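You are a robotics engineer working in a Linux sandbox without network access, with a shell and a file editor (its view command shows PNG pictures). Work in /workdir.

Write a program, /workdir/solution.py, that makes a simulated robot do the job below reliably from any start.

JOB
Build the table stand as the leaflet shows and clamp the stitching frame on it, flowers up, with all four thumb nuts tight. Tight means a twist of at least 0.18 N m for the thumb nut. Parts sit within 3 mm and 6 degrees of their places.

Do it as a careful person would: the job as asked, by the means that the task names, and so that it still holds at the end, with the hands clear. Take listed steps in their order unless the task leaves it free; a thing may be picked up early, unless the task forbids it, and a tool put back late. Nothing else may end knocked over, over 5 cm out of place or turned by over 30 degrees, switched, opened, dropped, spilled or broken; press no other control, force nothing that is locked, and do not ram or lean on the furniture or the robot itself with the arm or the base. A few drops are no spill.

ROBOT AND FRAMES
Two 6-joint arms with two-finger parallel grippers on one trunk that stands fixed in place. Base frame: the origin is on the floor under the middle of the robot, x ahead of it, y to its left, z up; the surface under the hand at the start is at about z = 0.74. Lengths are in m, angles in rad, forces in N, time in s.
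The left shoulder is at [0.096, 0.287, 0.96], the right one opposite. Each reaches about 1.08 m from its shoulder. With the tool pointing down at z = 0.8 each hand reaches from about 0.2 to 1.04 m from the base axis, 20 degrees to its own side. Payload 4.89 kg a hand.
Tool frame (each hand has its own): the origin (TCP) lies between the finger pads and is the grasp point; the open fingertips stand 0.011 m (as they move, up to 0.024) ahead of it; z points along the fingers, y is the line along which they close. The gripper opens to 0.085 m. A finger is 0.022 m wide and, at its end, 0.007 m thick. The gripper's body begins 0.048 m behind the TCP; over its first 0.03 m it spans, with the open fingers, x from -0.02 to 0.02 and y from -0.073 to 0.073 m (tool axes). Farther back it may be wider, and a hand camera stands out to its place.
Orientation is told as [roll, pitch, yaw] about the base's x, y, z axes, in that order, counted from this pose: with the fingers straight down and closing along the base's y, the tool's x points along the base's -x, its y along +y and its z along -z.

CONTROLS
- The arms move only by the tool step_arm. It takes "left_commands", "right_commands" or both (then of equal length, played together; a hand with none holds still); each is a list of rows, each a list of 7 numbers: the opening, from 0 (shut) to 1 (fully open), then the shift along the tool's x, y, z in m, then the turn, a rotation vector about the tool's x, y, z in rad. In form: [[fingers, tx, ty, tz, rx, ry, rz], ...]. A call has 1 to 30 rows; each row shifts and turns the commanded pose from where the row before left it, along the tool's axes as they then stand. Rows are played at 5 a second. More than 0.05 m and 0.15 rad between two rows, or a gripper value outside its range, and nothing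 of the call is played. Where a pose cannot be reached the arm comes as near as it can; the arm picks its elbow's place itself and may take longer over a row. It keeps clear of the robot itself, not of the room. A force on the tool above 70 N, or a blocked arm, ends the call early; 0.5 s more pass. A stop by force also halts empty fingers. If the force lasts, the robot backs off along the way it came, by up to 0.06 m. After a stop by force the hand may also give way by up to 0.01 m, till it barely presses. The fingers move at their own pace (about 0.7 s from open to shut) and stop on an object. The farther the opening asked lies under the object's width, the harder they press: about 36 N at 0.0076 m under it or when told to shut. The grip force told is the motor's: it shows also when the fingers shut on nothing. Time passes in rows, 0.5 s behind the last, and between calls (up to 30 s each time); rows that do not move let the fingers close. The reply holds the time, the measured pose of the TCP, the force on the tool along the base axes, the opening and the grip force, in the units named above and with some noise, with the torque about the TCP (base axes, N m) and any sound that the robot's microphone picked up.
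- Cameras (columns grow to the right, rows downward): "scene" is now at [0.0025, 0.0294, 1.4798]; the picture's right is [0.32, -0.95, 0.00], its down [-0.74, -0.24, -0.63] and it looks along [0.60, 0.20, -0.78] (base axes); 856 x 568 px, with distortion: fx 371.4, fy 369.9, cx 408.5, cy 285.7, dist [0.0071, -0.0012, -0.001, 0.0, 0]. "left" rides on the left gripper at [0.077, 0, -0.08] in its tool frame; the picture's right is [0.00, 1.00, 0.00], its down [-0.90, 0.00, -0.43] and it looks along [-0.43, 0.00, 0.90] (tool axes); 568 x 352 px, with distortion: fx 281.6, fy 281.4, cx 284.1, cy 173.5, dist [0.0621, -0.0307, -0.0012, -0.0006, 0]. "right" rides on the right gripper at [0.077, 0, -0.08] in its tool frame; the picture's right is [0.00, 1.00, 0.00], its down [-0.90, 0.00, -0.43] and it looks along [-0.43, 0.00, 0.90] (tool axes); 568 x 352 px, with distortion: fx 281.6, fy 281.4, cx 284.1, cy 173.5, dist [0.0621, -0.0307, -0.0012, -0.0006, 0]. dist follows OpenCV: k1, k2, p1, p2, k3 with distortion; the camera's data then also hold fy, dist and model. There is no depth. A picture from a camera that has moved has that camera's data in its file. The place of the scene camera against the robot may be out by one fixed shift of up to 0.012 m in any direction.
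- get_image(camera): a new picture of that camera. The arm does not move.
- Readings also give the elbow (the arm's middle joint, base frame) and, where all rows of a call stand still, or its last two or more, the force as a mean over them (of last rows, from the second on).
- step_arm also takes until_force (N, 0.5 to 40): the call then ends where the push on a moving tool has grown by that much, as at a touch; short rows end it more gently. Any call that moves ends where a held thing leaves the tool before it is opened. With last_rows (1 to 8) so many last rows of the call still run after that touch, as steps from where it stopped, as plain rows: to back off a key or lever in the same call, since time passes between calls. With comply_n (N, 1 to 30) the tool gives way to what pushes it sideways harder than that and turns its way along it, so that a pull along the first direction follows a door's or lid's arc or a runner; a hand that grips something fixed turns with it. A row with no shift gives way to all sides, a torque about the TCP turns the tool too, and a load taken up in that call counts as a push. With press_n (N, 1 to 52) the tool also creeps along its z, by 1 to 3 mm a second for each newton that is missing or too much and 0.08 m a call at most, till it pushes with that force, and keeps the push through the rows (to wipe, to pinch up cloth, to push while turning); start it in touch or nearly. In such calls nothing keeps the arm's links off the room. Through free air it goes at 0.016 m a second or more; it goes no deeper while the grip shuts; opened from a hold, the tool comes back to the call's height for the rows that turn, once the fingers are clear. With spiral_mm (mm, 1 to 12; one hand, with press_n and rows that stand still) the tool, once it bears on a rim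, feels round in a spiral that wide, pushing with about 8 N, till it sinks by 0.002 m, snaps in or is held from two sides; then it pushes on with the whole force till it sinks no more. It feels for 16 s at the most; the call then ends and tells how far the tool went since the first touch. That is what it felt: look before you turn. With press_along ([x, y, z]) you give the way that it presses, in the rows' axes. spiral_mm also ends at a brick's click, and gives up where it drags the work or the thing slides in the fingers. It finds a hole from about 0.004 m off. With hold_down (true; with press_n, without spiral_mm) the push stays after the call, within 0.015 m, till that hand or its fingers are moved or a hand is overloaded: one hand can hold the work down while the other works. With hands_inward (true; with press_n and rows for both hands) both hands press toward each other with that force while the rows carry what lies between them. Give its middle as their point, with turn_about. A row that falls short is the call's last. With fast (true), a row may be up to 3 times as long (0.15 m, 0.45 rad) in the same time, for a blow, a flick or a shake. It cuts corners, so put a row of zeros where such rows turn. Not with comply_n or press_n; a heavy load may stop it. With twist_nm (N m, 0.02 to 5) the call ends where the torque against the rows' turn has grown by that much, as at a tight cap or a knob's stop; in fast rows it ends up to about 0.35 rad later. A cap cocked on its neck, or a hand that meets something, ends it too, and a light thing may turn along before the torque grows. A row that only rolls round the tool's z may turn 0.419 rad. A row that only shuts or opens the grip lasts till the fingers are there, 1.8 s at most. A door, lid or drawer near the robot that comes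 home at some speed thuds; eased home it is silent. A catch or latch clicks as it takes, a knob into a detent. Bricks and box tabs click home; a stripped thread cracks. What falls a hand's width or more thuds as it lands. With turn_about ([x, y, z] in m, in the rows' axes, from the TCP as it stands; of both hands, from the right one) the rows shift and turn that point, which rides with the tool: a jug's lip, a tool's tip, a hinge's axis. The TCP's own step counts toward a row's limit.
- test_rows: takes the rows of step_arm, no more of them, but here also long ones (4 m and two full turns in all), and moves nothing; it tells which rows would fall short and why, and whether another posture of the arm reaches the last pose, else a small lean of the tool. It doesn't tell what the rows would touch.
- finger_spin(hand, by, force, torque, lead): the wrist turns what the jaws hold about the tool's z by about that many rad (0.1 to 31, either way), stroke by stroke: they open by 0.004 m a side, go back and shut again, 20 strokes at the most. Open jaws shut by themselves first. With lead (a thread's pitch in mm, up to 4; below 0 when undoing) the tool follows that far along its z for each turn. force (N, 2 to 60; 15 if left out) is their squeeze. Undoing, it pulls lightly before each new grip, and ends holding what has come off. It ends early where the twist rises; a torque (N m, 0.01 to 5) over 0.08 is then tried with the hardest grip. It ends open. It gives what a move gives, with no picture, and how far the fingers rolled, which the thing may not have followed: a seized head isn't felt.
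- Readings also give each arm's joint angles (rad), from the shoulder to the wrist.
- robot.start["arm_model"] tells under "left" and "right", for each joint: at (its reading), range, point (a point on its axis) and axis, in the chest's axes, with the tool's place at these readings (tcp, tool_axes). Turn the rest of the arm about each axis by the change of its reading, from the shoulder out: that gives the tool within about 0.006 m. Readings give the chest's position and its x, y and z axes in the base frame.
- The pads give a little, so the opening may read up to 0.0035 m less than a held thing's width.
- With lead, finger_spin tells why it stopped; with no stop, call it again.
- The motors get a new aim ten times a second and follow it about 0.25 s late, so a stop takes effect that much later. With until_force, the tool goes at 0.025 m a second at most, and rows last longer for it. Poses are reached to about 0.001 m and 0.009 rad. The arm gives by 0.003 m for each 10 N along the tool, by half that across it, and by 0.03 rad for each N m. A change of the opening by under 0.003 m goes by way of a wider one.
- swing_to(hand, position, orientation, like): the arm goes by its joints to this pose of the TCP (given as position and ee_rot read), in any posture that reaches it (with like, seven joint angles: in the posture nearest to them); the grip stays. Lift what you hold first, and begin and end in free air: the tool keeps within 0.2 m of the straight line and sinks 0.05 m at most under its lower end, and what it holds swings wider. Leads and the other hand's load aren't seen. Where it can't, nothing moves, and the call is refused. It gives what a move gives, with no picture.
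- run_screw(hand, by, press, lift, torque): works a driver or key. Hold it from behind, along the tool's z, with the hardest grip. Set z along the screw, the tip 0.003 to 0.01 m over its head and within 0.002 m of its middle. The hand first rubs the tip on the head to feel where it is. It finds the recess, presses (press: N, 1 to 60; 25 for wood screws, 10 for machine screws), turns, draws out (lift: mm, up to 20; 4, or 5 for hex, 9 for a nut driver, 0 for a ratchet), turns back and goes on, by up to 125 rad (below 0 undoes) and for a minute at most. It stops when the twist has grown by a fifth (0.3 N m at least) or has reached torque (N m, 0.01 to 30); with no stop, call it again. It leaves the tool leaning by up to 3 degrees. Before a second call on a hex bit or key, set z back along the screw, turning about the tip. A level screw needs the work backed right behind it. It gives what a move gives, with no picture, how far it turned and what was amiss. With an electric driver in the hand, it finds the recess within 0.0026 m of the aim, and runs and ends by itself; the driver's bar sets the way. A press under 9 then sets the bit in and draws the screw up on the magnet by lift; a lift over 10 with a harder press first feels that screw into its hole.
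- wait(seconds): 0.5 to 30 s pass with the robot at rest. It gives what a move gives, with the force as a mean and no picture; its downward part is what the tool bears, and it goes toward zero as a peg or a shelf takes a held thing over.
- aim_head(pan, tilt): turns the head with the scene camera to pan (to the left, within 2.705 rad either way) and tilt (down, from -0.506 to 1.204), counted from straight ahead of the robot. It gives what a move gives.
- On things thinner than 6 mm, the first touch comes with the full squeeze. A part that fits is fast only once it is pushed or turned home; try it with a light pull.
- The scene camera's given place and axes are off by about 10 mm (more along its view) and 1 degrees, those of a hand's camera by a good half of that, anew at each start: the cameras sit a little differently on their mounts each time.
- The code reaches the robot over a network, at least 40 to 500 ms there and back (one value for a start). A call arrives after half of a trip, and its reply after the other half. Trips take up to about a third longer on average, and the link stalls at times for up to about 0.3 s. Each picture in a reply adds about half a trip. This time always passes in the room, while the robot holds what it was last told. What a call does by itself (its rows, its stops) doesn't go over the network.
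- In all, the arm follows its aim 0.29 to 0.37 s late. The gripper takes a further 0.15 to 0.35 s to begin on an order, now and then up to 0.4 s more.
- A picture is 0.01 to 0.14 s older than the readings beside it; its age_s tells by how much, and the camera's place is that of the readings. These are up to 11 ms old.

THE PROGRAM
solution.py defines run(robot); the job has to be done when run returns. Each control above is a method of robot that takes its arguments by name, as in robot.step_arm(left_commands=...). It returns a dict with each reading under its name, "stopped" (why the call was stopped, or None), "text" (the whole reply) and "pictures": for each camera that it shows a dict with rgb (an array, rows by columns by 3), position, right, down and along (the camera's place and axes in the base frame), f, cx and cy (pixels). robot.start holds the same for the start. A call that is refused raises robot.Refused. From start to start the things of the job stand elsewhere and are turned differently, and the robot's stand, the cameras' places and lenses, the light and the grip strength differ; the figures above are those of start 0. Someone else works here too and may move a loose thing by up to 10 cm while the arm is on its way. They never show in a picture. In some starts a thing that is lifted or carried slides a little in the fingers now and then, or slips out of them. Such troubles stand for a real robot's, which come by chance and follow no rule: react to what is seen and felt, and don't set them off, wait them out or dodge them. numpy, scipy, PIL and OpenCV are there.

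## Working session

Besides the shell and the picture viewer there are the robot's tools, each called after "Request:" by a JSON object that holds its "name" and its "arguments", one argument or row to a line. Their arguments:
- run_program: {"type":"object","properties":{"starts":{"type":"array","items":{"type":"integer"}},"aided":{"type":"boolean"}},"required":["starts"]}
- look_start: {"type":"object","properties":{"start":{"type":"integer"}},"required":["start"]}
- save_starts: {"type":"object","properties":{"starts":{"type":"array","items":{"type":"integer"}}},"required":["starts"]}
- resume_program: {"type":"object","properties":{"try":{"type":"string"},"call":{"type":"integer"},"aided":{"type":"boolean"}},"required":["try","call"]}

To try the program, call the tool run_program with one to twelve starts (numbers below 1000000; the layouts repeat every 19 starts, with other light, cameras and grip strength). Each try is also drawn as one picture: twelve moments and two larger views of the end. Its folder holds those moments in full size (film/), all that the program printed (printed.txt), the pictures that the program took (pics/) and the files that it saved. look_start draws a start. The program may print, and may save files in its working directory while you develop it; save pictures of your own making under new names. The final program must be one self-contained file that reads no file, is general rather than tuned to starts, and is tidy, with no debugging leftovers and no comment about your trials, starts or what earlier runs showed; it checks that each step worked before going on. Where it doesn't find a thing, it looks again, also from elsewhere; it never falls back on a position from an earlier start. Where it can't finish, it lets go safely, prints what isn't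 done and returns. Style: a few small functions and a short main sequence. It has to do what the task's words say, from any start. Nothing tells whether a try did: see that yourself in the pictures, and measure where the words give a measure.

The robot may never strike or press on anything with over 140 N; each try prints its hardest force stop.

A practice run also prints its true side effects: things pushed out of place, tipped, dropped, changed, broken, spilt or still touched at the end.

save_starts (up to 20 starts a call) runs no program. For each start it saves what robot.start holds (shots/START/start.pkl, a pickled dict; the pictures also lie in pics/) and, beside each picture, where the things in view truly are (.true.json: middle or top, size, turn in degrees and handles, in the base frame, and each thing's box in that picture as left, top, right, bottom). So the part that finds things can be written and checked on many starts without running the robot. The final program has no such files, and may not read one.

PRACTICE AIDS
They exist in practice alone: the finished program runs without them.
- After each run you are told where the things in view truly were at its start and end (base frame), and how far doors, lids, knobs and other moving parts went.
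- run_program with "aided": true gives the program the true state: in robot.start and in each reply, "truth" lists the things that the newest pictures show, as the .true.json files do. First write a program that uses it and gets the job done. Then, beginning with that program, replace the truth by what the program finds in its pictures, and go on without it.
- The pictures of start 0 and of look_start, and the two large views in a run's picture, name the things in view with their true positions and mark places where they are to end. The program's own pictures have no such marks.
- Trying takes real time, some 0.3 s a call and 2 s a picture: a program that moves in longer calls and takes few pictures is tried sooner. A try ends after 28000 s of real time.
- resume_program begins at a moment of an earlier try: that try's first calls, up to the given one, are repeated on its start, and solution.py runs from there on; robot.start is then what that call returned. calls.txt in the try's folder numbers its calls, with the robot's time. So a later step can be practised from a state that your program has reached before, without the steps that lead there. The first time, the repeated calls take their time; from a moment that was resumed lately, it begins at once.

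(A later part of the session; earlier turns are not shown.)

```bash
cd /workdir && ls && wc -l src/*.py
```

```text
C0.pkl
__pycache__
a.py
base.py
build.py
c1.py
c2.py
cal.pkl
dev.py
e.py
e1.py
e2.py
e3.py
e4.py
e5.py
e6.py
e7.py
ed.py
exp1.py
exp2.py
fit0.py
l2.sh
lg.sh
m1.py
m2.py
m3.py
mods0.py
ov.py
pics
rd.py
runs
sh.py
shots
sol_013.py
solution.py
src
src_012
src_013
src_018
st1.py
start0
t0.py
t1.py
t10.py
t11.py
t12.py
t13.py
t14.py
t15.py
t16.py
t17.py
t18.py
t19.py
t2.py
t20.py
t21.py
t22.py
t3.py
t4.py
t5.py
t6.py
t7.py
t7b.py
t8.py
t9.py
tab.py
tune.py
u.py
v
vis0.py
   75 src/a_geometry.py
   68 src/a_log.py
  194 src/b_shapes.py
  297 src/c_vision.py
  172 src/d_arm.py
  162 src/e_plan.py
  224 src/f_bench.py
  430 src/g_job.py
 1622 total
```

```bash
cd /workdir && cat src/g_job.py
```

```text
# ---------------------------------------------------------------- measuring from close by

def measure(bench, part, view):
    """Correct a lying part's pose; True if it was about right. A card is seen edge on, which tells nothing along it."""
    spin = 0.2 * (part.kind not in ROUND or lean_of(part.T) > 0.2)
    score, T = bench.sight(part, [view], (0.004, 0.004, 0, 0, 0, spin))
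    log('  seen', round(score, 2), pp(inv(part.T) @ T))
    dev_fit(part, T, bench.known(part))  # dev
    if score < 0.35:
        raise Setback(f'the {part.kind} is not where it was')
    before = part.T
    part.move_to(T @ pose((inv(T) @ before)[:3, 3] * (part.kind == 'card', 0, 0)))
    return sits(part, before)


def measure_in_hand(arm, view, jolted=False):
    """Correct where the held part sits in the fingers; False if it is not seen there. It is taken to have slid,
    or to have turned as well, only where that fits clearly better. A tall part hangs plumb unless it was jolted,
    and its slide is felt; a leg that is held by its stud may have turned round that."""
    held, fits = arm.carried(view.tool), []
    roll, yaw = 0.04 if held.kind == 'frame' else 0.002, 0.1 if arm.width < 0.6 * arm.gripped else 0.003
    for slide, pitch in [(0, 0), (0, 0.05)][:1 + jolted] if held.kind in TALL else [(0, 0), (0.003, 0), (0.003, 0.05)]:
        changes = itertools.product((0, 1.5 * slide, 3 * slide), (0, -3 * pitch, 3 * pitch))
        starts = [shifted(view.tool, -UP * down) @ pose(turn=(0, turn, 0)) @ arm.load.T for down, turn in set(changes)]
        fits.append(best_fit(held, starts, [view], (0.002, 0.0002, slide, roll, pitch, yaw), (), view.tool))
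    trust, sideways = 1.02 if jolted else 1.09, [norm((T @ inv(arm.load.T) - view.tool)[:2, 3]) for _, T in fits]
    score, T = fits[np.argmax([score / trust ** k / (1 + (sideways[k] / 0.005) ** 4) for k, (score, _) in enumerate(fits)])]
    log('  in hand', round(score, 2), pp(inv(view.tool) @ T @ inv(arm.load.T)), 'of', *[round(s, 2) for s, _ in fits])
    dev_fit(held, T, [])  # dev
    if score > 0.35 and held.kind != 'card':
        arm.load.move_to(inv(view.tool) @ T)
        if held.kind in TIPS:
            measure_tip(arm, view)
    return score > 0.35


def measure_tip(arm, view):
    """Correct the held part's swing in the fingers by its lower end alone, if that shows."""
    tip, lever = Thing(arm.load.kind, view.tool @ arm.load.T, TIPS[arm.load.kind]), norm(arm.load.T[:3, 3])
    starts = [view.tool @ pose(turn=(0, swing / lever, 0)) @ arm.load.T for swing in np.linspace(-0.005, 0.005, 9)]
    score, T = best_fit(tip, starts, [view], (0, 0, 0, 0.0003 / lever, 0.002 / lever, 0), (), view.tool, (2, 2, 2))
    log('  tip', round(score, 2), len(view.shown(tip, ())), (inv(view.tool) @ T - arm.load.T)[:3, 3] * 1000)
    dev_fit(tip, T, [])  # dev
    if score > 0.5:
        arm.load.move_to(inv(view.tool) @ T)


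def measure_stand(bench, view, hiding=()):
    """Correct the stand's pose; False if it is not where it was."""
    others = [*bench.known(bench.board), *hiding]
    stand = fit(bench.whole(bench.board), [view], (0.001, 0.001, 0, 0, 0, 0.005), others, (6, 4, 3, 2, 2))
    score = likeness(stand, [view], others)
    log('  stand', round(score, 2), len(view.shown(stand, others)), pp(inv(bench.board.T) @ stand.T, 2))
    if score > 0.33:
        bench.shift(bench.board, stand.T)
    else:
        bench.lose(bench.board)
    return score > 0.33


def measure_seat(bench, view, held, seat):
    """The seat's pose in the room, by the edges of just those parts that take the held one."""
    kind, goal = PARTS[held.kind].base, Thing(held.kind, bench.board.T @ seat)
    bases = [thing for thing in bench.known() if thing.kind == kind and thing.is_near(goal, 0.005)]
    base = Thing(kind, bench.board.T, joined([(thing.shape, inv(bench.board.T) @ thing.T) for thing in bases], 0.003))
    others = [thing for thing in bench.known() if thing not in bases] + [held]
    fit(base, [view], (0.0003, 0.0003, 0, 0, 0, 0.02 if kind == 'chart post' else 0.001), others, (3, 2, 2))
    log('  seat', round(likeness(base, [view], others), 2), len(view.shown(base, others)), pp(inv(goal.T) @ base.T @ seat, 2))
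    return base.T @ seat


def is_seen_sitting(bench, part, views):
    """Whether the pictures show the part at the pose that it is believed to have."""
    spin = 0.1 * (part.kind not in ROUND)
    fits = [bench.sight(part, views, spread) for spread in ((0.002, 0.002, 0, 0, 0, spin), (0.002, 0.002, 0.003, 0.05, 0.05, spin))]
    score, T = fits[int(fits[1][0] > 1.3 * fits[0][0])]
    log('  placed', part.kind, round(score, 2), pp(inv(part.T) @ T), 'of', *[round(s, 2) for s, _ in fits])
    dev_fit(part, T, bench.known(part))  # dev
    return score > 0.4 and sits(Thing(part.kind, T), part.T)


# ---------------------------------------------------------------- feeling a part into its seat

TIGHT, TWIST = 0.19, 0.26


def feel_slide(arm, T, depth):
    """Touch the rim beside the opening with the load; gives how far that has slid down in the fingers."""
    rim = shifted(T, UP * depth + 0.004 * T[:3, 1])
    arm.move(shifted(rim, UP * 0.036))
    force = arm.force
    arm.play(arm.between(arm.aim, shifted(rim, -0.01 * UP), 0.002) + [shifted(rim, -0.01 * UP)] * 2, until_force=3)
    slide = arm.tool[2, 3] - 0.0003 * (arm.force - force)[2] - rim[2, 3] if arm.stopped else 0
    log('    slide', round(slide * 1000, 1), arm.force - force, bool(arm.stopped), arm.time)
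    arm.play([shifted(arm.aim, UP * 0.004)])
    return slide


def peck(arm, T, depth, tries):
    """Dip the load into its opening, where that was seen and round about; gives the tool's end pose once it goes in."""
    across, along = 0.0005 * T[:3, 1], (0.0005 + 0.005 * norm(arm.load.T[:3, 3])) * np.cross(T[:3, 1], UP)
    force, steps = (3, [*range(-2, 6), 5.5, 5.5]) if arm.load.kind == 'card' else (25, [-1, 1, 3.3, 5.5, 5.5])
    for k in range(tries):
        here = shifted(T, np.sqrt(k) * (along * np.cos(2.4 * k) + across * np.sin(2.4 * k)))
        arm.move(shifted(here, UP * (depth + 0.003)), step=0.02)
        here = shifted(here, (here - arm.tool)[:3, :3] @ arm.load.T[:3, 3] * (1, 1, 0))
        dip, torque = [shifted(here, UP * (depth - z / 1000)) for z in steps], arm.torque
        arm.play(dip, until_force=force)
        sunk, cocked = T[2, 3] + depth - arm.tool[2, 3], arm.load.kind in WIDE and norm(arm.torque - torque) > 0.13
        log('    peck', k, pp(pose(-T[:3, 3]) @ arm.tool @ inv(T) @ pose(T[:3, 3]), 2), 'F', arm.force, 'M', arm.torque - torque, arm.time)
        if sunk > 0.0033 and not cocked:
            return here
        T = shifted(T, UP * max(0, -sunk - 0.001))
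    arm.play([shifted(arm.aim, UP * (arm.tool - arm.aim)[2, 3])])


def spiral(arm, T, depth):
    """Feel round on the rim for the opening; gives the tool's end pose if the load sinks in."""
    arm.move(shifted(T, UP * (max(depth, arm.tool[2, 3] - T[2, 3]) + 0.0015)), step=0.01)
    arm.play([arm.aim] * 2, press_n=9, spiral_mm=4, press_along=(-arm.aim[2, :3]).tolist())
    arm.take_up()
    log('    spiral', pp(pose(-T[:3, 3]) @ arm.tool @ inv(T) @ pose(T[:3, 3]), 2), arm.force, arm.time, tail(arm.reply))
    if arm.tool[2, 3] < T[2, 3] + depth - 0.003:
        return shifted(arm.aim, UP * (T - arm.aim)[2, 3])


def lower(arm, T, depth):
    """Lower the load till it sits with the tool at T; False if it sticks much higher up, or if nothing bears it."""
    end, deeper = shifted(T, -0.002 * UP), shifted(T, -0.009 * UP)
    for force in (8, 18):
        arm.play(arm.between(arm.aim, end, 0.003) + [end] * 2, until_force=force)
        log('    lower', pp(pose(-T[:3, 3]) @ arm.tool @ inv(T) @ pose(T[:3, 3]), 2), arm.force, arm.torque, arm.time, bool(arm.stopped))
        if arm.tool[2, 3] < T[2, 3] + 0.002:
            break
    borne = arm.stopped or arm.force[2] > 2.5 or not arm.play(arm.between(arm.aim, deeper, 0.0015) + [deeper] * 2, until_force=3)
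    log('    borne', bool(borne), (arm.tool - T)[2, 3] * 1000)
    return bool(borne) and arm.tool[2, 3] < T[2, 3] + 0.4 * depth


def find_opening(arm, T, depth):
    """The tool's end pose once the load has entered its seat, or None. A wide load would only cock in a spiral."""
    if arm.load.kind in WIDE:
        return peck(arm, T, depth, 9)
    end = peck(arm, T, depth, 6)
    return spiral(arm, T, depth) if end is None else end


def insert(arm, T, depth):
    """Bring the load into a seat of this depth, with the tool to end at about T; False if it does not go in."""
    end = find_opening(arm, T, depth)
    return end is not None and lower(arm, end, depth)


def rock_in(arm, T, depth):
    """Dip one corner of the card into the slot, slide it to the slot's end, and only then lower the other corner."""
    corners = [T @ arm.load.T @ mm(x=45 * side, yaw=90 - 90 * side) for side in BOTH]
    _, tilted, along = best((arm.spare(S := corner @ pose(turn=(0, 0.17, 0)) @ inv(corner) @ T), S, corner[:3, 0]) for corner in corners)
    end = find_opening(arm, shifted(tilted, -0.004 * along), depth)
    if end is None:
        return False
    aside = np.cross(UP, along) * (np.cross(UP, along) @ (end - tilted)[:3, 3])
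    way = [shifted(S, aside + 0.002 * along + UP * (depth - 0.0055)) for S in (tilted, T)]
    arm.play(arm.between(arm.aim, way[0], 0.002) + arm.between(*way, 0.002), until_force=8)
    log('    rocked', arm.force, arm.torque)
    return lower(arm, shifted(T, aside), depth)


def spin(arm, by, force):
    """Turn a nut down; gives the twist at which it stopped, or 0 while it still runs."""
    arm.call('finger_spin', hand=arm.side, by=by, force=force, torque=TWIST, lead=1)
    arm.take_up()
    arm.opening = float(arm.width)
    log('    spin', pp(arm.tool), arm.force, arm.width, arm.time, tail(arm.reply))
    if slipped := re.search(r'at about ([\d.]+) N m', arm.stopped or ''):
        return float(slipped[1])
    if arm.stopped and 'torque asked for' not in arm.stopped:
        raise Setback(f'the nut does not turn: {arm.stopped}')
    return TWIST * bool(arm.stopped)


def start_thread(arm, T, depth):
    """Set the nut on the stud and run it down to just over the clamp; False if no stud is felt."""
    arm.move(shifted(T, UP * (depth + 0.003)), step=0.01)
    force = arm.force
    arm.play([shifted(T, UP * (depth - z / 1000)) for z in (0, 2, 3.5, 3.5, 3.5)])
    log('    on stud', (arm.tool - T)[:3, 3] * 1000, arm.force - force)
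    if (arm.force - force)[2] < 2:
        return False
    arm.play([shifted(T, UP * (depth - 0.002))] * 2)
    if not spin(arm, 15.5, 15):
        arm.move(shifted(T, UP * 0.003))
        spin(arm, 15.5, 15)
    return True


# ---------------------------------------------------------------- picking and putting

def reach_for(bench, part, move):
    """Look at the part from close by and bring the open fingers round it; gives the tool's pose there."""
    arm = bench.use(move.arm)
    arm.opening = move.opening
    bench.go(backed(part.T @ move.hold, 0.075))
    if part.on is bench.board:
        if not measure_stand(bench, arm.look()):
            raise Setback('the stand is not where it was')
    elif not measure(bench, part, arm.look()):
        arm.move(backed(part.T @ move.hold, 0.075))
        measure(bench, part, arm.look())
    T = part.T @ move.hold
    arm.move(backed(T, 0.05), T, until_force=8)
    return T


def grip(part, move):
    move.arm.grip(0)
    log('  gripped', round(float(move.arm.width) * 1000, 1), 'of', move.width * 1000, move.arm.force, move.arm.time, move.arm.reply.get(move.arm.side + '_finger_force'))
    if not max(move.width - 0.004, 0.0007) < move.arm.width < move.width + 0.003:
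        raise Setback(f'the {part.kind} is not in the grip')


def pick(bench, part, move):
    """Grip the part and lift it off."""
    arm, T = move.arm, reach_for(bench, part, move)
    miss = pose((inv(T) @ arm.tool)[:3, 3] * (1, 0, 1), turn_of(inv(T) @ arm.tool) * (0, 1, 0))
    grip(part, move)
    bench.held, part.on = part, None
    arm.load, arm.gripped = Thing(part.kind, inv(move.hold @ miss)), float(arm.width)
    arm.move(shifted(arm.aim, UP * 0.03), step=0.011)


def draw_back(arm, opening):
    arm.grip(opening)
    arm.move(backed(arm.aim, 0.025), backed(arm.aim, 0.085), step=0.03)


def let_go(bench, T, on=None):
    """Leave the held part at this pose and draw back."""
    arm, part = bench.arm, bench.held
    part.move_to(T)
    arm.load, bench.held, part.on = None, None, on
    draw_back(arm, max(arm.gripped + 0.008, float(arm.width)))


def line_up(bench, seat, depth, jolted):
    """Hold the part over its seat and measure both, anew if the stand has moved or the part has slid;
    gives the tool's end pose."""
    arm = bench.arm
    for _ in range(4):
        before = arm.load.T
        bench.go(shifted(bench.board.T @ seat @ inv(before), UP * (depth + 0.06)))
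        view = arm.look()
        if not measure_stand(bench, view, [arm.carried(view.tool)]):
            bench.look_again('board')
            continue
        if not measure_in_hand(arm, view, jolted) and arm.load.kind not in TALL:
            raise Setback(f'the {arm.load.kind} is not seen in the hand')
        T = dev_offset(measure_seat(bench, view, arm.carried(view.tool), seat)) @ inv(arm.load.T)
        slide = feel_slide(arm, T, depth) if arm.load.kind in TALL else 0
        if abs(slide) < 0.003:
            return shifted(T, UP * slide)
        arm.load.move_to(inv(T) @ shifted(T @ before, -slide * UP))
    raise Setback(f'the {arm.load.kind} cannot be lined up')


def put(bench, seat):
    """Fit the held part into its seat on the stand, and see that it sits there."""
    arm, part = bench.arm, bench.held
    depth, feel = PARTS[part.kind].depth / 1000, {'thumb nut': start_thread, 'card': rock_in}.get(part.kind, insert)
    part.seats = {**part.seats, bench.board: seat}
    if not any(feel(arm, line_up(bench, seat, depth, attempt > 0), depth) for attempt in range(4)):
        raise Setback(f'the {part.kind} does not go in')
    let_go(bench, shifted(bench.board.T @ seat, UP * 0.002 * (part.kind == 'thumb nut')), bench.board)
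    if not is_seen_sitting(bench, part, bench.circle(arm, part.middle) if part.kind == 'card' else [arm.look()]):
        bench.lose(part)
        raise Setback(f'the {part.kind} does not sit in its place')


def set_down(bench, goal):
    """Put the held part on the table, or back into its rack."""
    arm = bench.arm
    for attempt in range(3):
        bench.go(shifted(goal @ inv(arm.load.T), UP * 0.04))
        measure_in_hand(arm, arm.look(), attempt > 0)
        if insert(arm, goal @ inv(arm.load.T), 0.012):
            break
    let_go(bench, goal)


def recover(bench, kind):
    """After a setback: free the hand, look at the place again, and put back what is still held."""
    arm = bench.arm
    arm.settle()
    arm.troubles.append(arm.tool)
    if arm.load and arm.holds_on():
        arm.move(shifted(arm.aim, UP * 0.045), step=0.01)
    else:
        if bench.held:
            bench.lose(bench.held)
        arm.load = bench.held = None
        draw_back(arm, min(max(arm.opening, float(arm.width) + 0.008), 0.085))
    bench.look_again(kind)
    if bench.held:
        set_down(bench, bench.held.T)


# ---------------------------------------------------------------- the job

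def choose(bench, kind, place):
    """The part of this kind that is easiest to move, its move, and whether that ends at the place or on the table.
    One that lies in the way at the place comes first."""
    goals = alike(kind, bench.board.T @ place)
    parts = [thing for thing in bench.known() if thing.kind == kind and thing.on is not bench.board]
    parts = [part for part in parts if part.is_near(Thing(kind, goals[0]), 0.02)] or parts
    planners = {part: Planner(bench.arms, bench.known(part)) for part in parts}
    moves = [(-move.cost, part, move) for part in parts if (move := planners[part].move(kind, part.T, goals))]
    if moves:
        return *best(moves)[1:], True
    for part in parts:
        if move := planners[part].relay(part, goals, bench.spots, bench.board.T[2, 3]):
            return part, move, False
    raise Setback(f'no {kind} can be taken')


def mount(bench, kind, place):
    """Take a part of this kind to this place of the stand, by way of the table if it needs another grip."""
    for _ in range(4):
        if part := bench.mounted(kind, place):
            return part
        part, move, direct = choose(bench, kind, place)
        seat = inv(bench.board.T) @ move.goal
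        log(kind, pp(place, 0), direct, round(move.cost, 2), move.arm.side, pp(part.T), pp(inv(move.hold)), round(move.opening, 3), '' if direct else pp(move.goal))
        pick(bench, part, move)
        dev_drop(bench); dev_fake(bench)  # dev
        if direct:
            put(bench, seat)
        else:
            set_down(bench, move.goal)
    raise Setback(f'no grip takes the {kind} to its place')


def visit(bench, part):
    """Bring the open fingers round a part that is on the stand; gives the move and the tool's pose."""
    move = Planner(bench.arms, bench.known(part)).move(part.kind, part.T, part.T[None])
    if not move:
        raise Setback(f'the {part.kind} on the stand cannot be reached')
    log('visit', part.kind, round(move.cost, 2), move.arm.side)
    return move, reach_for(bench, part, move)


def square_up(bench, clamp):
    """Straighten a loose clamp on its stud by gripping it once."""
    move, _ = visit(bench, clamp)
    grip(clamp, move)
    draw_back(move.arm, move.width + 0.008)


def tighten(bench, nut, place):
    """Turn a nut that is on its stud down till it is tight. Where the fingers slip early, they try twice more."""
    nut.move_to(bench.board.T @ place @ mm(z=1))
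    move, T = visit(bench, nut)
    dev_twist(move.arm)  # dev
    bench.lose(nut)
    twists = []
    while len(twists) < 7 and max(twists, default=0) < 0.22 and np.count_nonzero(twists) < 3:
        if twists:
            move.arm.move(T)
        twists.append(spin(move.arm, 31, 30))
    if max(twists) < TIGHT:
        raise Setback('the nut does not get tight')
    bench.found(nut, bench.board.T @ place)
    nut.on = bench.board
    draw_back(move.arm, float(move.arm.width))


def fasten(bench, kind, place):
    """Run a nut down this stud, straighten the clamp under it, and make it tight."""
    nut = mount(bench, kind, place)
    square_up(bench, min((t for t in bench.known() if t.kind == 'toe clamp'), key=lambda t: norm(t.middle - nut.middle)))
    tighten(bench, nut, place)


def build(bench, left):
    """Work through the steps, and strike each off once it is done."""
    if not dev_restore(bench):  # dev
        bench.get_to_know()
    for kind, places in STEPS:
        step = fasten if kind == 'thumb nut' else mount
        for place in sorted(places, key=lambda T: -norm((bench.board.T @ T)[:3, 3] - bench.arms[0].foot)):
            if RESUME and bench.mounted(kind, place): left.remove(kind); continue  # dev
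            dev_save(bench, kind)  # dev
            if kind == STOP_AT: raise Setback('stop')  # dev
            keep_trying(lambda: step(bench, kind, place), lambda: recover(bench, kind), 6)
            left.remove(kind)
    dev_save(bench, kind)  # dev
    dev_end(bench)  # dev


def inspect(bench):
    """The parts that pictures from all sides do not show in their places."""
    views = bench.circle(bench.arms[0], bench.board.middle + 0.07 * UP)
    bench.shift(bench.board, bench.sight(bench.board, views)[1])
    parts = [(part, bench.shows(part, views)) for part in bench.known() if part.on is bench.board]
    return [part.kind for part, near in parts if near and not any(is_seen_sitting(bench, part, [view]) for view in near)]


def withdraw(bench):
    """Put back what is held, and take both hands clear."""
    with contextlib.suppress(Setback):
        bench.arm.settle()
        if bench.held:
            bench.arm.move(shifted(bench.arm.aim, UP * 0.045), step=0.01)
            set_down(bench, bench.held.T)
        draw_back(bench.arm, min(float(bench.arm.width) + 0.008, 0.085))
    with contextlib.suppress(Setback):
        bench.use(None)


def run(robot):
    robot = dev_start(robot)  # dev
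    bench = Bench(robot)
    left = [kind for kind, places in STEPS for _ in places]
    try:
        build(bench, left)
        left = inspect(bench)
    except Setback as setback:
        print('stopped:', setback)
    withdraw(bench)
    print('not done: ' + ', '.join(left) if left else 'the stand is built and the frame is clamped')
```

```bash
cd /workdir && cat src/a_log.py && cat src/d_arm.py && head -c 600 solution.py && grep -n "^DEV\|DEV =" solution.py
```

```text
import os, pickle, time  # dev
np.set_printoptions(precision=2, suppress=True, linewidth=200)  # dev
LOG, CALLS, STOP_AT, RESUME = [], [0, 0], None, None  # dev
def log(*a, level=1):  # dev
    if LOG: print(*a, file=LOG[0], flush=True)  # dev
def pp(T, n=1): return np.r_[T[:3, 3] * 1000, np.degrees(Rotation.from_matrix(T[:3, :3]).as_euler('xyz'))].round(n).tolist()  # dev
def tail(r): return [l for l in r['text'].split('\n') if not l.startswith(('left_', 'right_', 'chest', 'head', 'time_s'))]  # dev
class Counting:  # dev
    def __init__(s, robot): s.r, s.start, s.Refused = robot, robot.start, robot.Refused  # dev
    def __getattr__(s, name):  # dev
        def call(**k):  # dev
            r = getattr(s.r, name)(**k); CALLS[0] += 1  # dev
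            if r.get('time_s', 0) > DEV.get('cap', 2600): raise RuntimeError('cap')  # dev
            if name != 'get_image' and (odd := [l for l in tail(r) if l.strip() and not l.startswith(('stopped', 'fingers rolled', 'strokes', 'hardest press', 'stops so')) and 'joints allow' not in l and 'went since' not in l]): log('   TEXT', name, odd)  # dev
            return r  # dev
        return call  # dev
def dev_start(robot):  # dev
    DEV.update(DEV.get(int(os.getcwd().split('start')[-1].split('_')[0]) if 'start' in os.getcwd() else -1, {}))  # dev
    LOG.append(open('log.txt', 'w')); os.makedirs('st', exist_ok=True); CALLS.append(time.time())  # dev
    if RESUME: robot.start = {**pickle.load(open(os.path.dirname(RESUME) + '/start.pkl', 'rb')), 'now': robot.start}  # dev
    pickle.dump({k: v for k, v in robot.start.items() if k != 'now'}, open('st/start.pkl', 'wb'))  # dev
    return Counting(robot)  # dev
def dev_save(b, tag):  # dev
    log('==== call', CALLS[0], 'cpu', round(time.process_time()), 'real', round(time.time() - CALLS[2]))  # dev
    pickle.dump(TRACE, open('st/trace.pkl', 'wb'))  # dev
    pickle.dump(([(t.T, t.on and b.all.index(t.on), t in b.lost, {b.all.index(k): v for k, v in t.seats.items()}) for t in b.all], b.spots, [(a.aim, a.opening, a.parked, a.camera.fix, a.camera.tints) for a in b.arms], CALLS[0]), open('st/%04d.pkl' % CALLS[0], 'wb'))  # dev
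def dev_restore(b, path=None):  # dev
    if not (path or RESUME): return False  # dev
    things, b.spots, arms, CALLS[0] = pickle.load(open(path or RESUME, 'rb')); b.lost = []  # dev
    for t, (T, on, lost, *seats) in zip(b.all, things): t.move_to(T); t.seats = {b.all[k]: v for k, v in seats[0].items()} if seats else t.seats; t.on = None if on is None else b.all[on]; b.lost += [t] * lost  # dev
    for a, s in zip(b.arms, arms):  # dev
        a.aim, a.opening, a.parked, a.camera.fix, a.camera.tints = s  # dev
        if 'left_position' in a.robot.start.get('now', {}): a.note(a.robot.start['now'])  # dev
    return True  # dev
TRACE, DEV = [], {}  # dev
def dev_offset(T): return shifted(T, DEV.get('offset', 0) / 1000 * level(np.random.rand() * 7))  # dev
def dev_drop(b):  # dev
    if b.held.kind in DEV.get('drop', {}):  # dev
        x, y, z = DEV['drop'].pop(b.held.kind); b.go(shifted(b.arm.aim, (0, 0, 0.1))); b.go(shifted(b.arm.aim, (x, y, z - 0.1))); b.arm.grip(b.arm.gripped + .02); b.arm.grip(0); raise Setback('dev drop')  # dev
def dev_fake(b):  # dev
    if b.held.kind in DEV.get('fake', {}): x, y, a = DEV['fake'].pop(b.held.kind); b.shift(b.board, b.board.T @ mm(x, y, 0, a)); log('FAKE')  # dev
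def dev_twist(arm):  # dev
    if not DEV.get('twist'): return  # dev
    def step(rows, tag='', **k):  # dev
        r = arm.robot.step_arm(**{arm.side + '_commands': rows}, **k); arm.note(r)  # dev
        if tag: log('TW', tag, 'yaw %.2f' % r[arm.side + '_ee_rot'][2], 'M', arm.torque[2], 'F', arm.force, 'g', r[arm.side + '_finger_force'], (r['stopped'] or '')[:50])  # dev
    W, roll = .036 / .085, lambda g, a, n: [[g, 0, 0, 0, 0, 0, a]] * n  # dev
    step(roll(W, -.3, 5)); tight = 0  # dev
    for s in range(5):  # dev
        step(roll(0, 0, 1))  # dev
        for k in range(14):  # dev
            step(roll(0, .1, 2), 'roll', twist_nm=.3); tight += abs(arm.torque[2]) > .1 or bool(arm.stopped)  # dev
            if tight > 3 or arm.stopped: break  # dev
        step(roll(W, 0, 1)); step(roll(W, -.2, k + 1))  # dev
        if tight: break  # dev
    for tw in (.15, .18, .2, .22, .25, .3):  # dev
        step(roll(0, 0, 1)); step(roll(0, .05, 10), 'tw%.2f' % tw, twist_nm=tw); step(roll(0, 0, 3), '  hold'); step(roll(W, 0, 1))  # dev
    step(roll(0, 0, 1)); step(roll(0, .4, 2), 'fast', twist_nm=.18); step(roll(W, 0, 1))  # dev
    step([[W, 0, 0, -.01, 0, 0, 0]] * 2); g = .013 / .085; step(roll(g, 0, 2), 'over'); step([[g, 0, 0, .002, 0, 0, 0]] * 12, 'touch', until_force=4)  # dev
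    for n in (15, 30): step(roll(g, 0, 3), 'press', press_n=n); step(roll(g, .05, 8), 'ptw', press_n=n)  # dev
    step([[g, 0, 0, -.01, 0, 0, 0]] * 4); raise SystemExit  # dev
def dev_end(b):  # dev
    for place in STEPS[6][1] * DEV.get('retorque', 0): tighten(b, b.mounted('thumb nut', place), place)  # dev
def dev_trace(a, poses, options): TRACE.append((a.side, a.time, np.array(poses), options, a.tool, a.force, a.stopped))  # dev
FITS = []  # dev
def dev_fit(a, b, others): FITS.append((CALLS[1], a.kind, a.T, b, b, [(o.kind, o.T) for o in others])); LOG and pickle.dump(FITS, open('st/fits.pkl', 'wb'))  # dev
def dev_view(view, side):  # dev
    if LOG: CALLS[1] += 1; log('      pic', CALLS[1], 'call', CALLS[0]); pickle.dump(({**view.picture, 'side': side}, view.width), open('st/p%03d.pkl' % CALLS[1], 'wb'))  # dev


# ---------------------------------------------------------------- arms

class Setback(Exception):
    """A step did not work."""


class Arm:
    """One arm: its readings, the pose last asked of it, and what it holds."""

    def __init__(self, robot, side):
        self.robot, self.side, self.sign = robot, side, 1 if side == 'left' else -1
        self.foot = np.add(robot.start['chest position'], robot.start['arm_model'][side]['point'][0])
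        self.bias = robot.start[f'{side}_position'] - (camera_pose(robot.start['pictures'][side]) @ inv(MOUNT))[:3, 3]
        self.note(robot.start)
        self.aim, self.doubt, self.opening, self.parked = self.tool, 0.25, 0.085, False
        self.load, self.gripped, self.troubles = None, 0, []
        self.camera = Camera(robot.start['pictures'][side])
        self.park = pose((0.36, self.sign * 0.66, 1.08)) @ DOWN

    def note(self, reply):
        place, turn, self.force, self.torque, self.width = (
            np.array(reply[f'{self.side}_{key}']) for key in ('position', 'ee_rot', 'force', 'ft_torque', 'gripper_width'))
        self.tool, self.stopped = pose(place - self.bias, Rotation.from_euler('xyz', turn).as_rotvec()) @ DOWN, reply['stopped']
        self.time, self.reply = reply['time_s'], reply  # dev

    def call(self, control, **arguments):
        try:
            self.note(getattr(self.robot, control)(**arguments))
        except self.robot.Refused as refusal:
            raise Setback(f'{control} was refused: {refusal}') from None

    def posture(self, T):
        """For tool poses: the reach to spare, the wrist's roll, the arm's heading, and its joints from the hand to the elbow."""
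        x, z = T[..., :3, 0], T[..., :3, 2]
        wrist = T[..., :3, 3] - 0.242 * z - self.foot
        heading = np.arctan2(wrist[..., 1], wrist[..., 0]) + self.sign * np.arcsin(0.134 / np.maximum(norm(wrist[..., :2], axis=-1), 0.14))
        left = level(heading + np.pi / 2)
        out = unit(cross(z, left))
        knee = wrist - 0.1 * out
        end = knee + self.sign * 0.134 * left
        far = norm(end, axis=-1)
        bend = np.arccos(np.clip((0.425 ** 2 + far ** 2 - 0.392 ** 2) / (2 * 0.425 * far), -1, 1))[..., None]
        elbow = 0.425 * unit(np.cos(bend) * end + np.sin(bend) * cross(end, left))
        spare = np.min([0.817 - far, far - 0.2, 0.3 - 0.3 * abs((z * left).sum(-1))], 0)
        roll = np.arctan2(-(x * cross(out, z)).sum(-1), -(x * out).sum(-1))
        return spare, roll, heading, np.stack([wrist + 0.07 * z, wrist - 0.02 * z, knee - 0.02 * out, end, elbow], -2) + self.foot

    def spare(self, T):
        spare, roll = self.posture(T)[:2]
        return np.minimum(spare, 0.5 * (3.0 - abs(roll)))

    def between(self, start, end, step=0.048, turn=0.13):
        """Poses from start to end on a straight line, with the wrist never rolling through its limit."""
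        ends = []
        for T in (start, end):
            axis = np.cross(-UP, T[:3, 2])
            lean = unit(axis) * np.arctan2(norm(axis), -T[2, 2])
            about = sum(self.posture(T)[1:3])
            ends.append(np.r_[T[:3, 3], lean[:2], about + wrap(turn_of(pose(turn=-lean) @ T @ DOWN)[2] - about)])
        way = ends[1] - ends[0]
        count = int(max(norm(way[:3]) / step, (norm(way[3:5]) + abs(way[5])) / turn)) + 1
        return [pose(c[:3], (*c[3:5], 0)) @ pose(turn=UP * c[5]) @ DOWN for c in np.linspace(*ends, count + 1)[1:]]

    def play(self, poses, **options):
        """Send the tool through these poses; False if the move was stopped."""
        for k in range(0, len(poses), 30):
            rows = []
            for T in poses[k:k + 30]:
                step, self.aim = inv(self.aim) @ T, T
                rows.append(np.round([self.opening / 0.085, *step[:3, 3], *turn_of(step)], 7).tolist())
            self.call('step_arm', **{f'{self.side}_commands': rows}, **options)
            dev_trace(self, poses[k:k + 30], options)  # dev
            if self.stopped:
                log('   stopped', self.stopped[:100], self.force, pp(self.tool), self.width)
                self.take_up()
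                if self.load and not self.holds_on():
                    raise Setback(f'the {self.load.kind} slipped out')
                if 'blocked' in self.stopped:
                    raise Setback(f'the {self.side} arm is blocked')
                return False
            if norm((self.tool - self.aim)[:3, 3]) > 0.025 and 'press_n' not in options:
                self.take_up()
                raise Setback(f'the {self.side} arm fell short')
        return True

    def holds_on(self):
        return min(0.6 * self.gripped, 0.003) < self.width < self.gripped + 0.004

    def take_up(self):
        """After a stop or a move that the robot steered, the aim is where the tool is, less what the arm gives."""
        self.aim = shifted(self.tool, -0.00015 * (self.force + self.tool[:3, 2] * (self.tool[:3, 2] @ self.force)))
        self.doubt = 0.25

    def settle(self):
        self.call('wait', seconds=1)
        self.take_up()

    def move(self, *targets, step=0.048, **options):
        """Move through free air and come to rest. The longer the way, the more of the miss is taken into the aim."""
        poses = [self.aim]
        for target in targets:
            poses += self.between(poses[-1], target, step)
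        self.doubt += 0.01 + (2 * norm(poses[-1][:3, 3] - poses[0][:3, 3])) ** 2
        if not self.play(poses[1:] + poses[-1:] * 2, **options):
            raise Setback(f'the {self.side} arm was stopped: {self.stopped}')
        miss, share = inv(self.aim) @ self.tool, self.doubt / (self.doubt + 0.3)
        log('      miss', (self.tool - self.aim)[:3, 3] * 1000, np.degrees(turn_of(self.tool @ inv(self.aim))), round(share, 2), level=2)
        if norm(miss[:3, 3]) > 0.004 or norm(turn_of(miss)) > 0.012:
            self.take_up()
        else:
            self.aim, self.doubt = self.aim @ pose(miss[:3, 3] * share), self.doubt * (1 - share)

    def grip(self, opening):
        self.opening = opening
        self.play([self.aim])

    def look(self, masked=None):
        view = View(self.robot.get_image(camera=self.side)['pictures'][self.side], self.camera, float(self.width), masked)
        log('      mount', pp(inv(self.tool) @ view.tool, 2), level=2)
        dev_view(view, self.side)  # dev
        return view

    def looking(self, eye, target, heading=0.0):
        """The tool pose from which the camera looks at the target."""
        along = unit(np.subtract(target, eye))
        right = unit(np.cross(level(heading), along))
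        T = pose(eye)
        T[:3, :3] = np.c_[right, np.cross(along, right), along]
        return T @ inv(MOUNT)

    def room(self, poses, openings, things, enough, least):
        """How far hand and arm keep from the table and the things at these tool poses; no closer look below `least`."""
        joints = self.posture(poses)[3]
        links, gap = np.linspace(joints[:, :-1], joints[:, 1:], 7), enough
        for points, radius in ((links[:, :, :2].reshape(-1, 3), 0.057), (links[:, :, 2:].reshape(-1, 3), 0.075)):
            gap = min(gap, points[:, 2].min() - TABLE - radius, *(thing.gap_from(points, radius + enough) - radius for thing in things))
        for T, opening in zip(poses, openings):
            if gap < least:
                break
            hand = Thing('hand', T, gripper(round(opening * 1000)))
            gap = min(gap, hand.low[2] - TABLE + 0.001, *(hand.gap_to(thing, gap) for thing in things))
        return gap

    def carried(self, T):
        """What the hand holds, as it would stand at this tool pose."""
        return Thing(self.load.kind, T @ self.load.T)

    def is_free(self, poses, things):
        """Whether arm, hand and load pass these poses well above the table and clear of the things."""
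        loads = [self.carried(T) for T in poses if self.load]
        return (min([poses[:, 2, 3].min() - 0.025] + [load.low[2] for load in loads]) > TABLE + 0.045
                and self.room(poses, itertools.repeat(max(self.width, self.opening)), things, 0.013, 0.012) > 0.012
                and all(load.gap_to(thing, 0.013) > 0.012 for load in loads for thing in things))

    def leant(self, T):
        """The pose, with the fingers leant away from the shoulder as far as it takes to be within reach."""
        axis, place = unit(np.cross(T[:3, 3] - self.foot, UP)), pose(T[:3, 3])
        poses = (place @ pose(turn=axis * angle) @ inv(place) @ T for angle in np.arange(0, 0.6, 0.05))
        return next((S for S in poses if self.posture(S)[0] > 0.012), T)

    def travel(self, target, things):
        """Go up, across and down to the target, no higher than the things on the way ask for."""
        lowest = min(self.aim[2, 3], target[2, 3])
        for height in np.arange(lowest, 1.25, 0.02):
            up, over = (self.leant(shifted(T, UP * (height - T[2, 3]))) if height > T[2, 3] else T for T in (self.aim, target))
            way = np.array([up] + self.between(up, over, 0.02, 0.15))
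            if self.is_free(way, things):
                log('   travel', self.side, round(height, 3), 'spare', self.posture(way)[0].min().round(3), level=2)
                return self.move(*[T for T in (up, over) if height > lowest], target)
        raise Setback(f'no free way for the {self.side} arm')
import collections
import contextlib
import functools
import itertools
import re

import cv2
import numpy as np
from scipy.spatial.transform import Rotation

inv, norm = np.linalg.inv, np.linalg.norm
UP = np.array([0.0, 0.0, 1.0])
TABLE = 0.74


# ---------------------------------------------------------------- poses

def pose(place=(0, 0, 0), turn=(0, 0, 0)):
    """4 x 4 matrix of a place (m) and a rotation vector (rad)."""
    T = np.eye(4)
    T[:3, :3], T[:3, 3] = Rotation.from_rotvec(turn).as_matrix(), place
    return T


def mm(x=0, y=0, z=0, yaw=0):
    """Pose from millimetres and de110:TRACE, DEV = [], {'cap':1700,'twist':1,2:{'fake':{'side bar':(40,30,5)}},48:{'fake':{'toe clamp':(-50,40,-8)}},52:{'fake':{'thumb nut':(30,-60,10)}},51:{'fake':{'frame':(20,50,10)}}}  # dev
```

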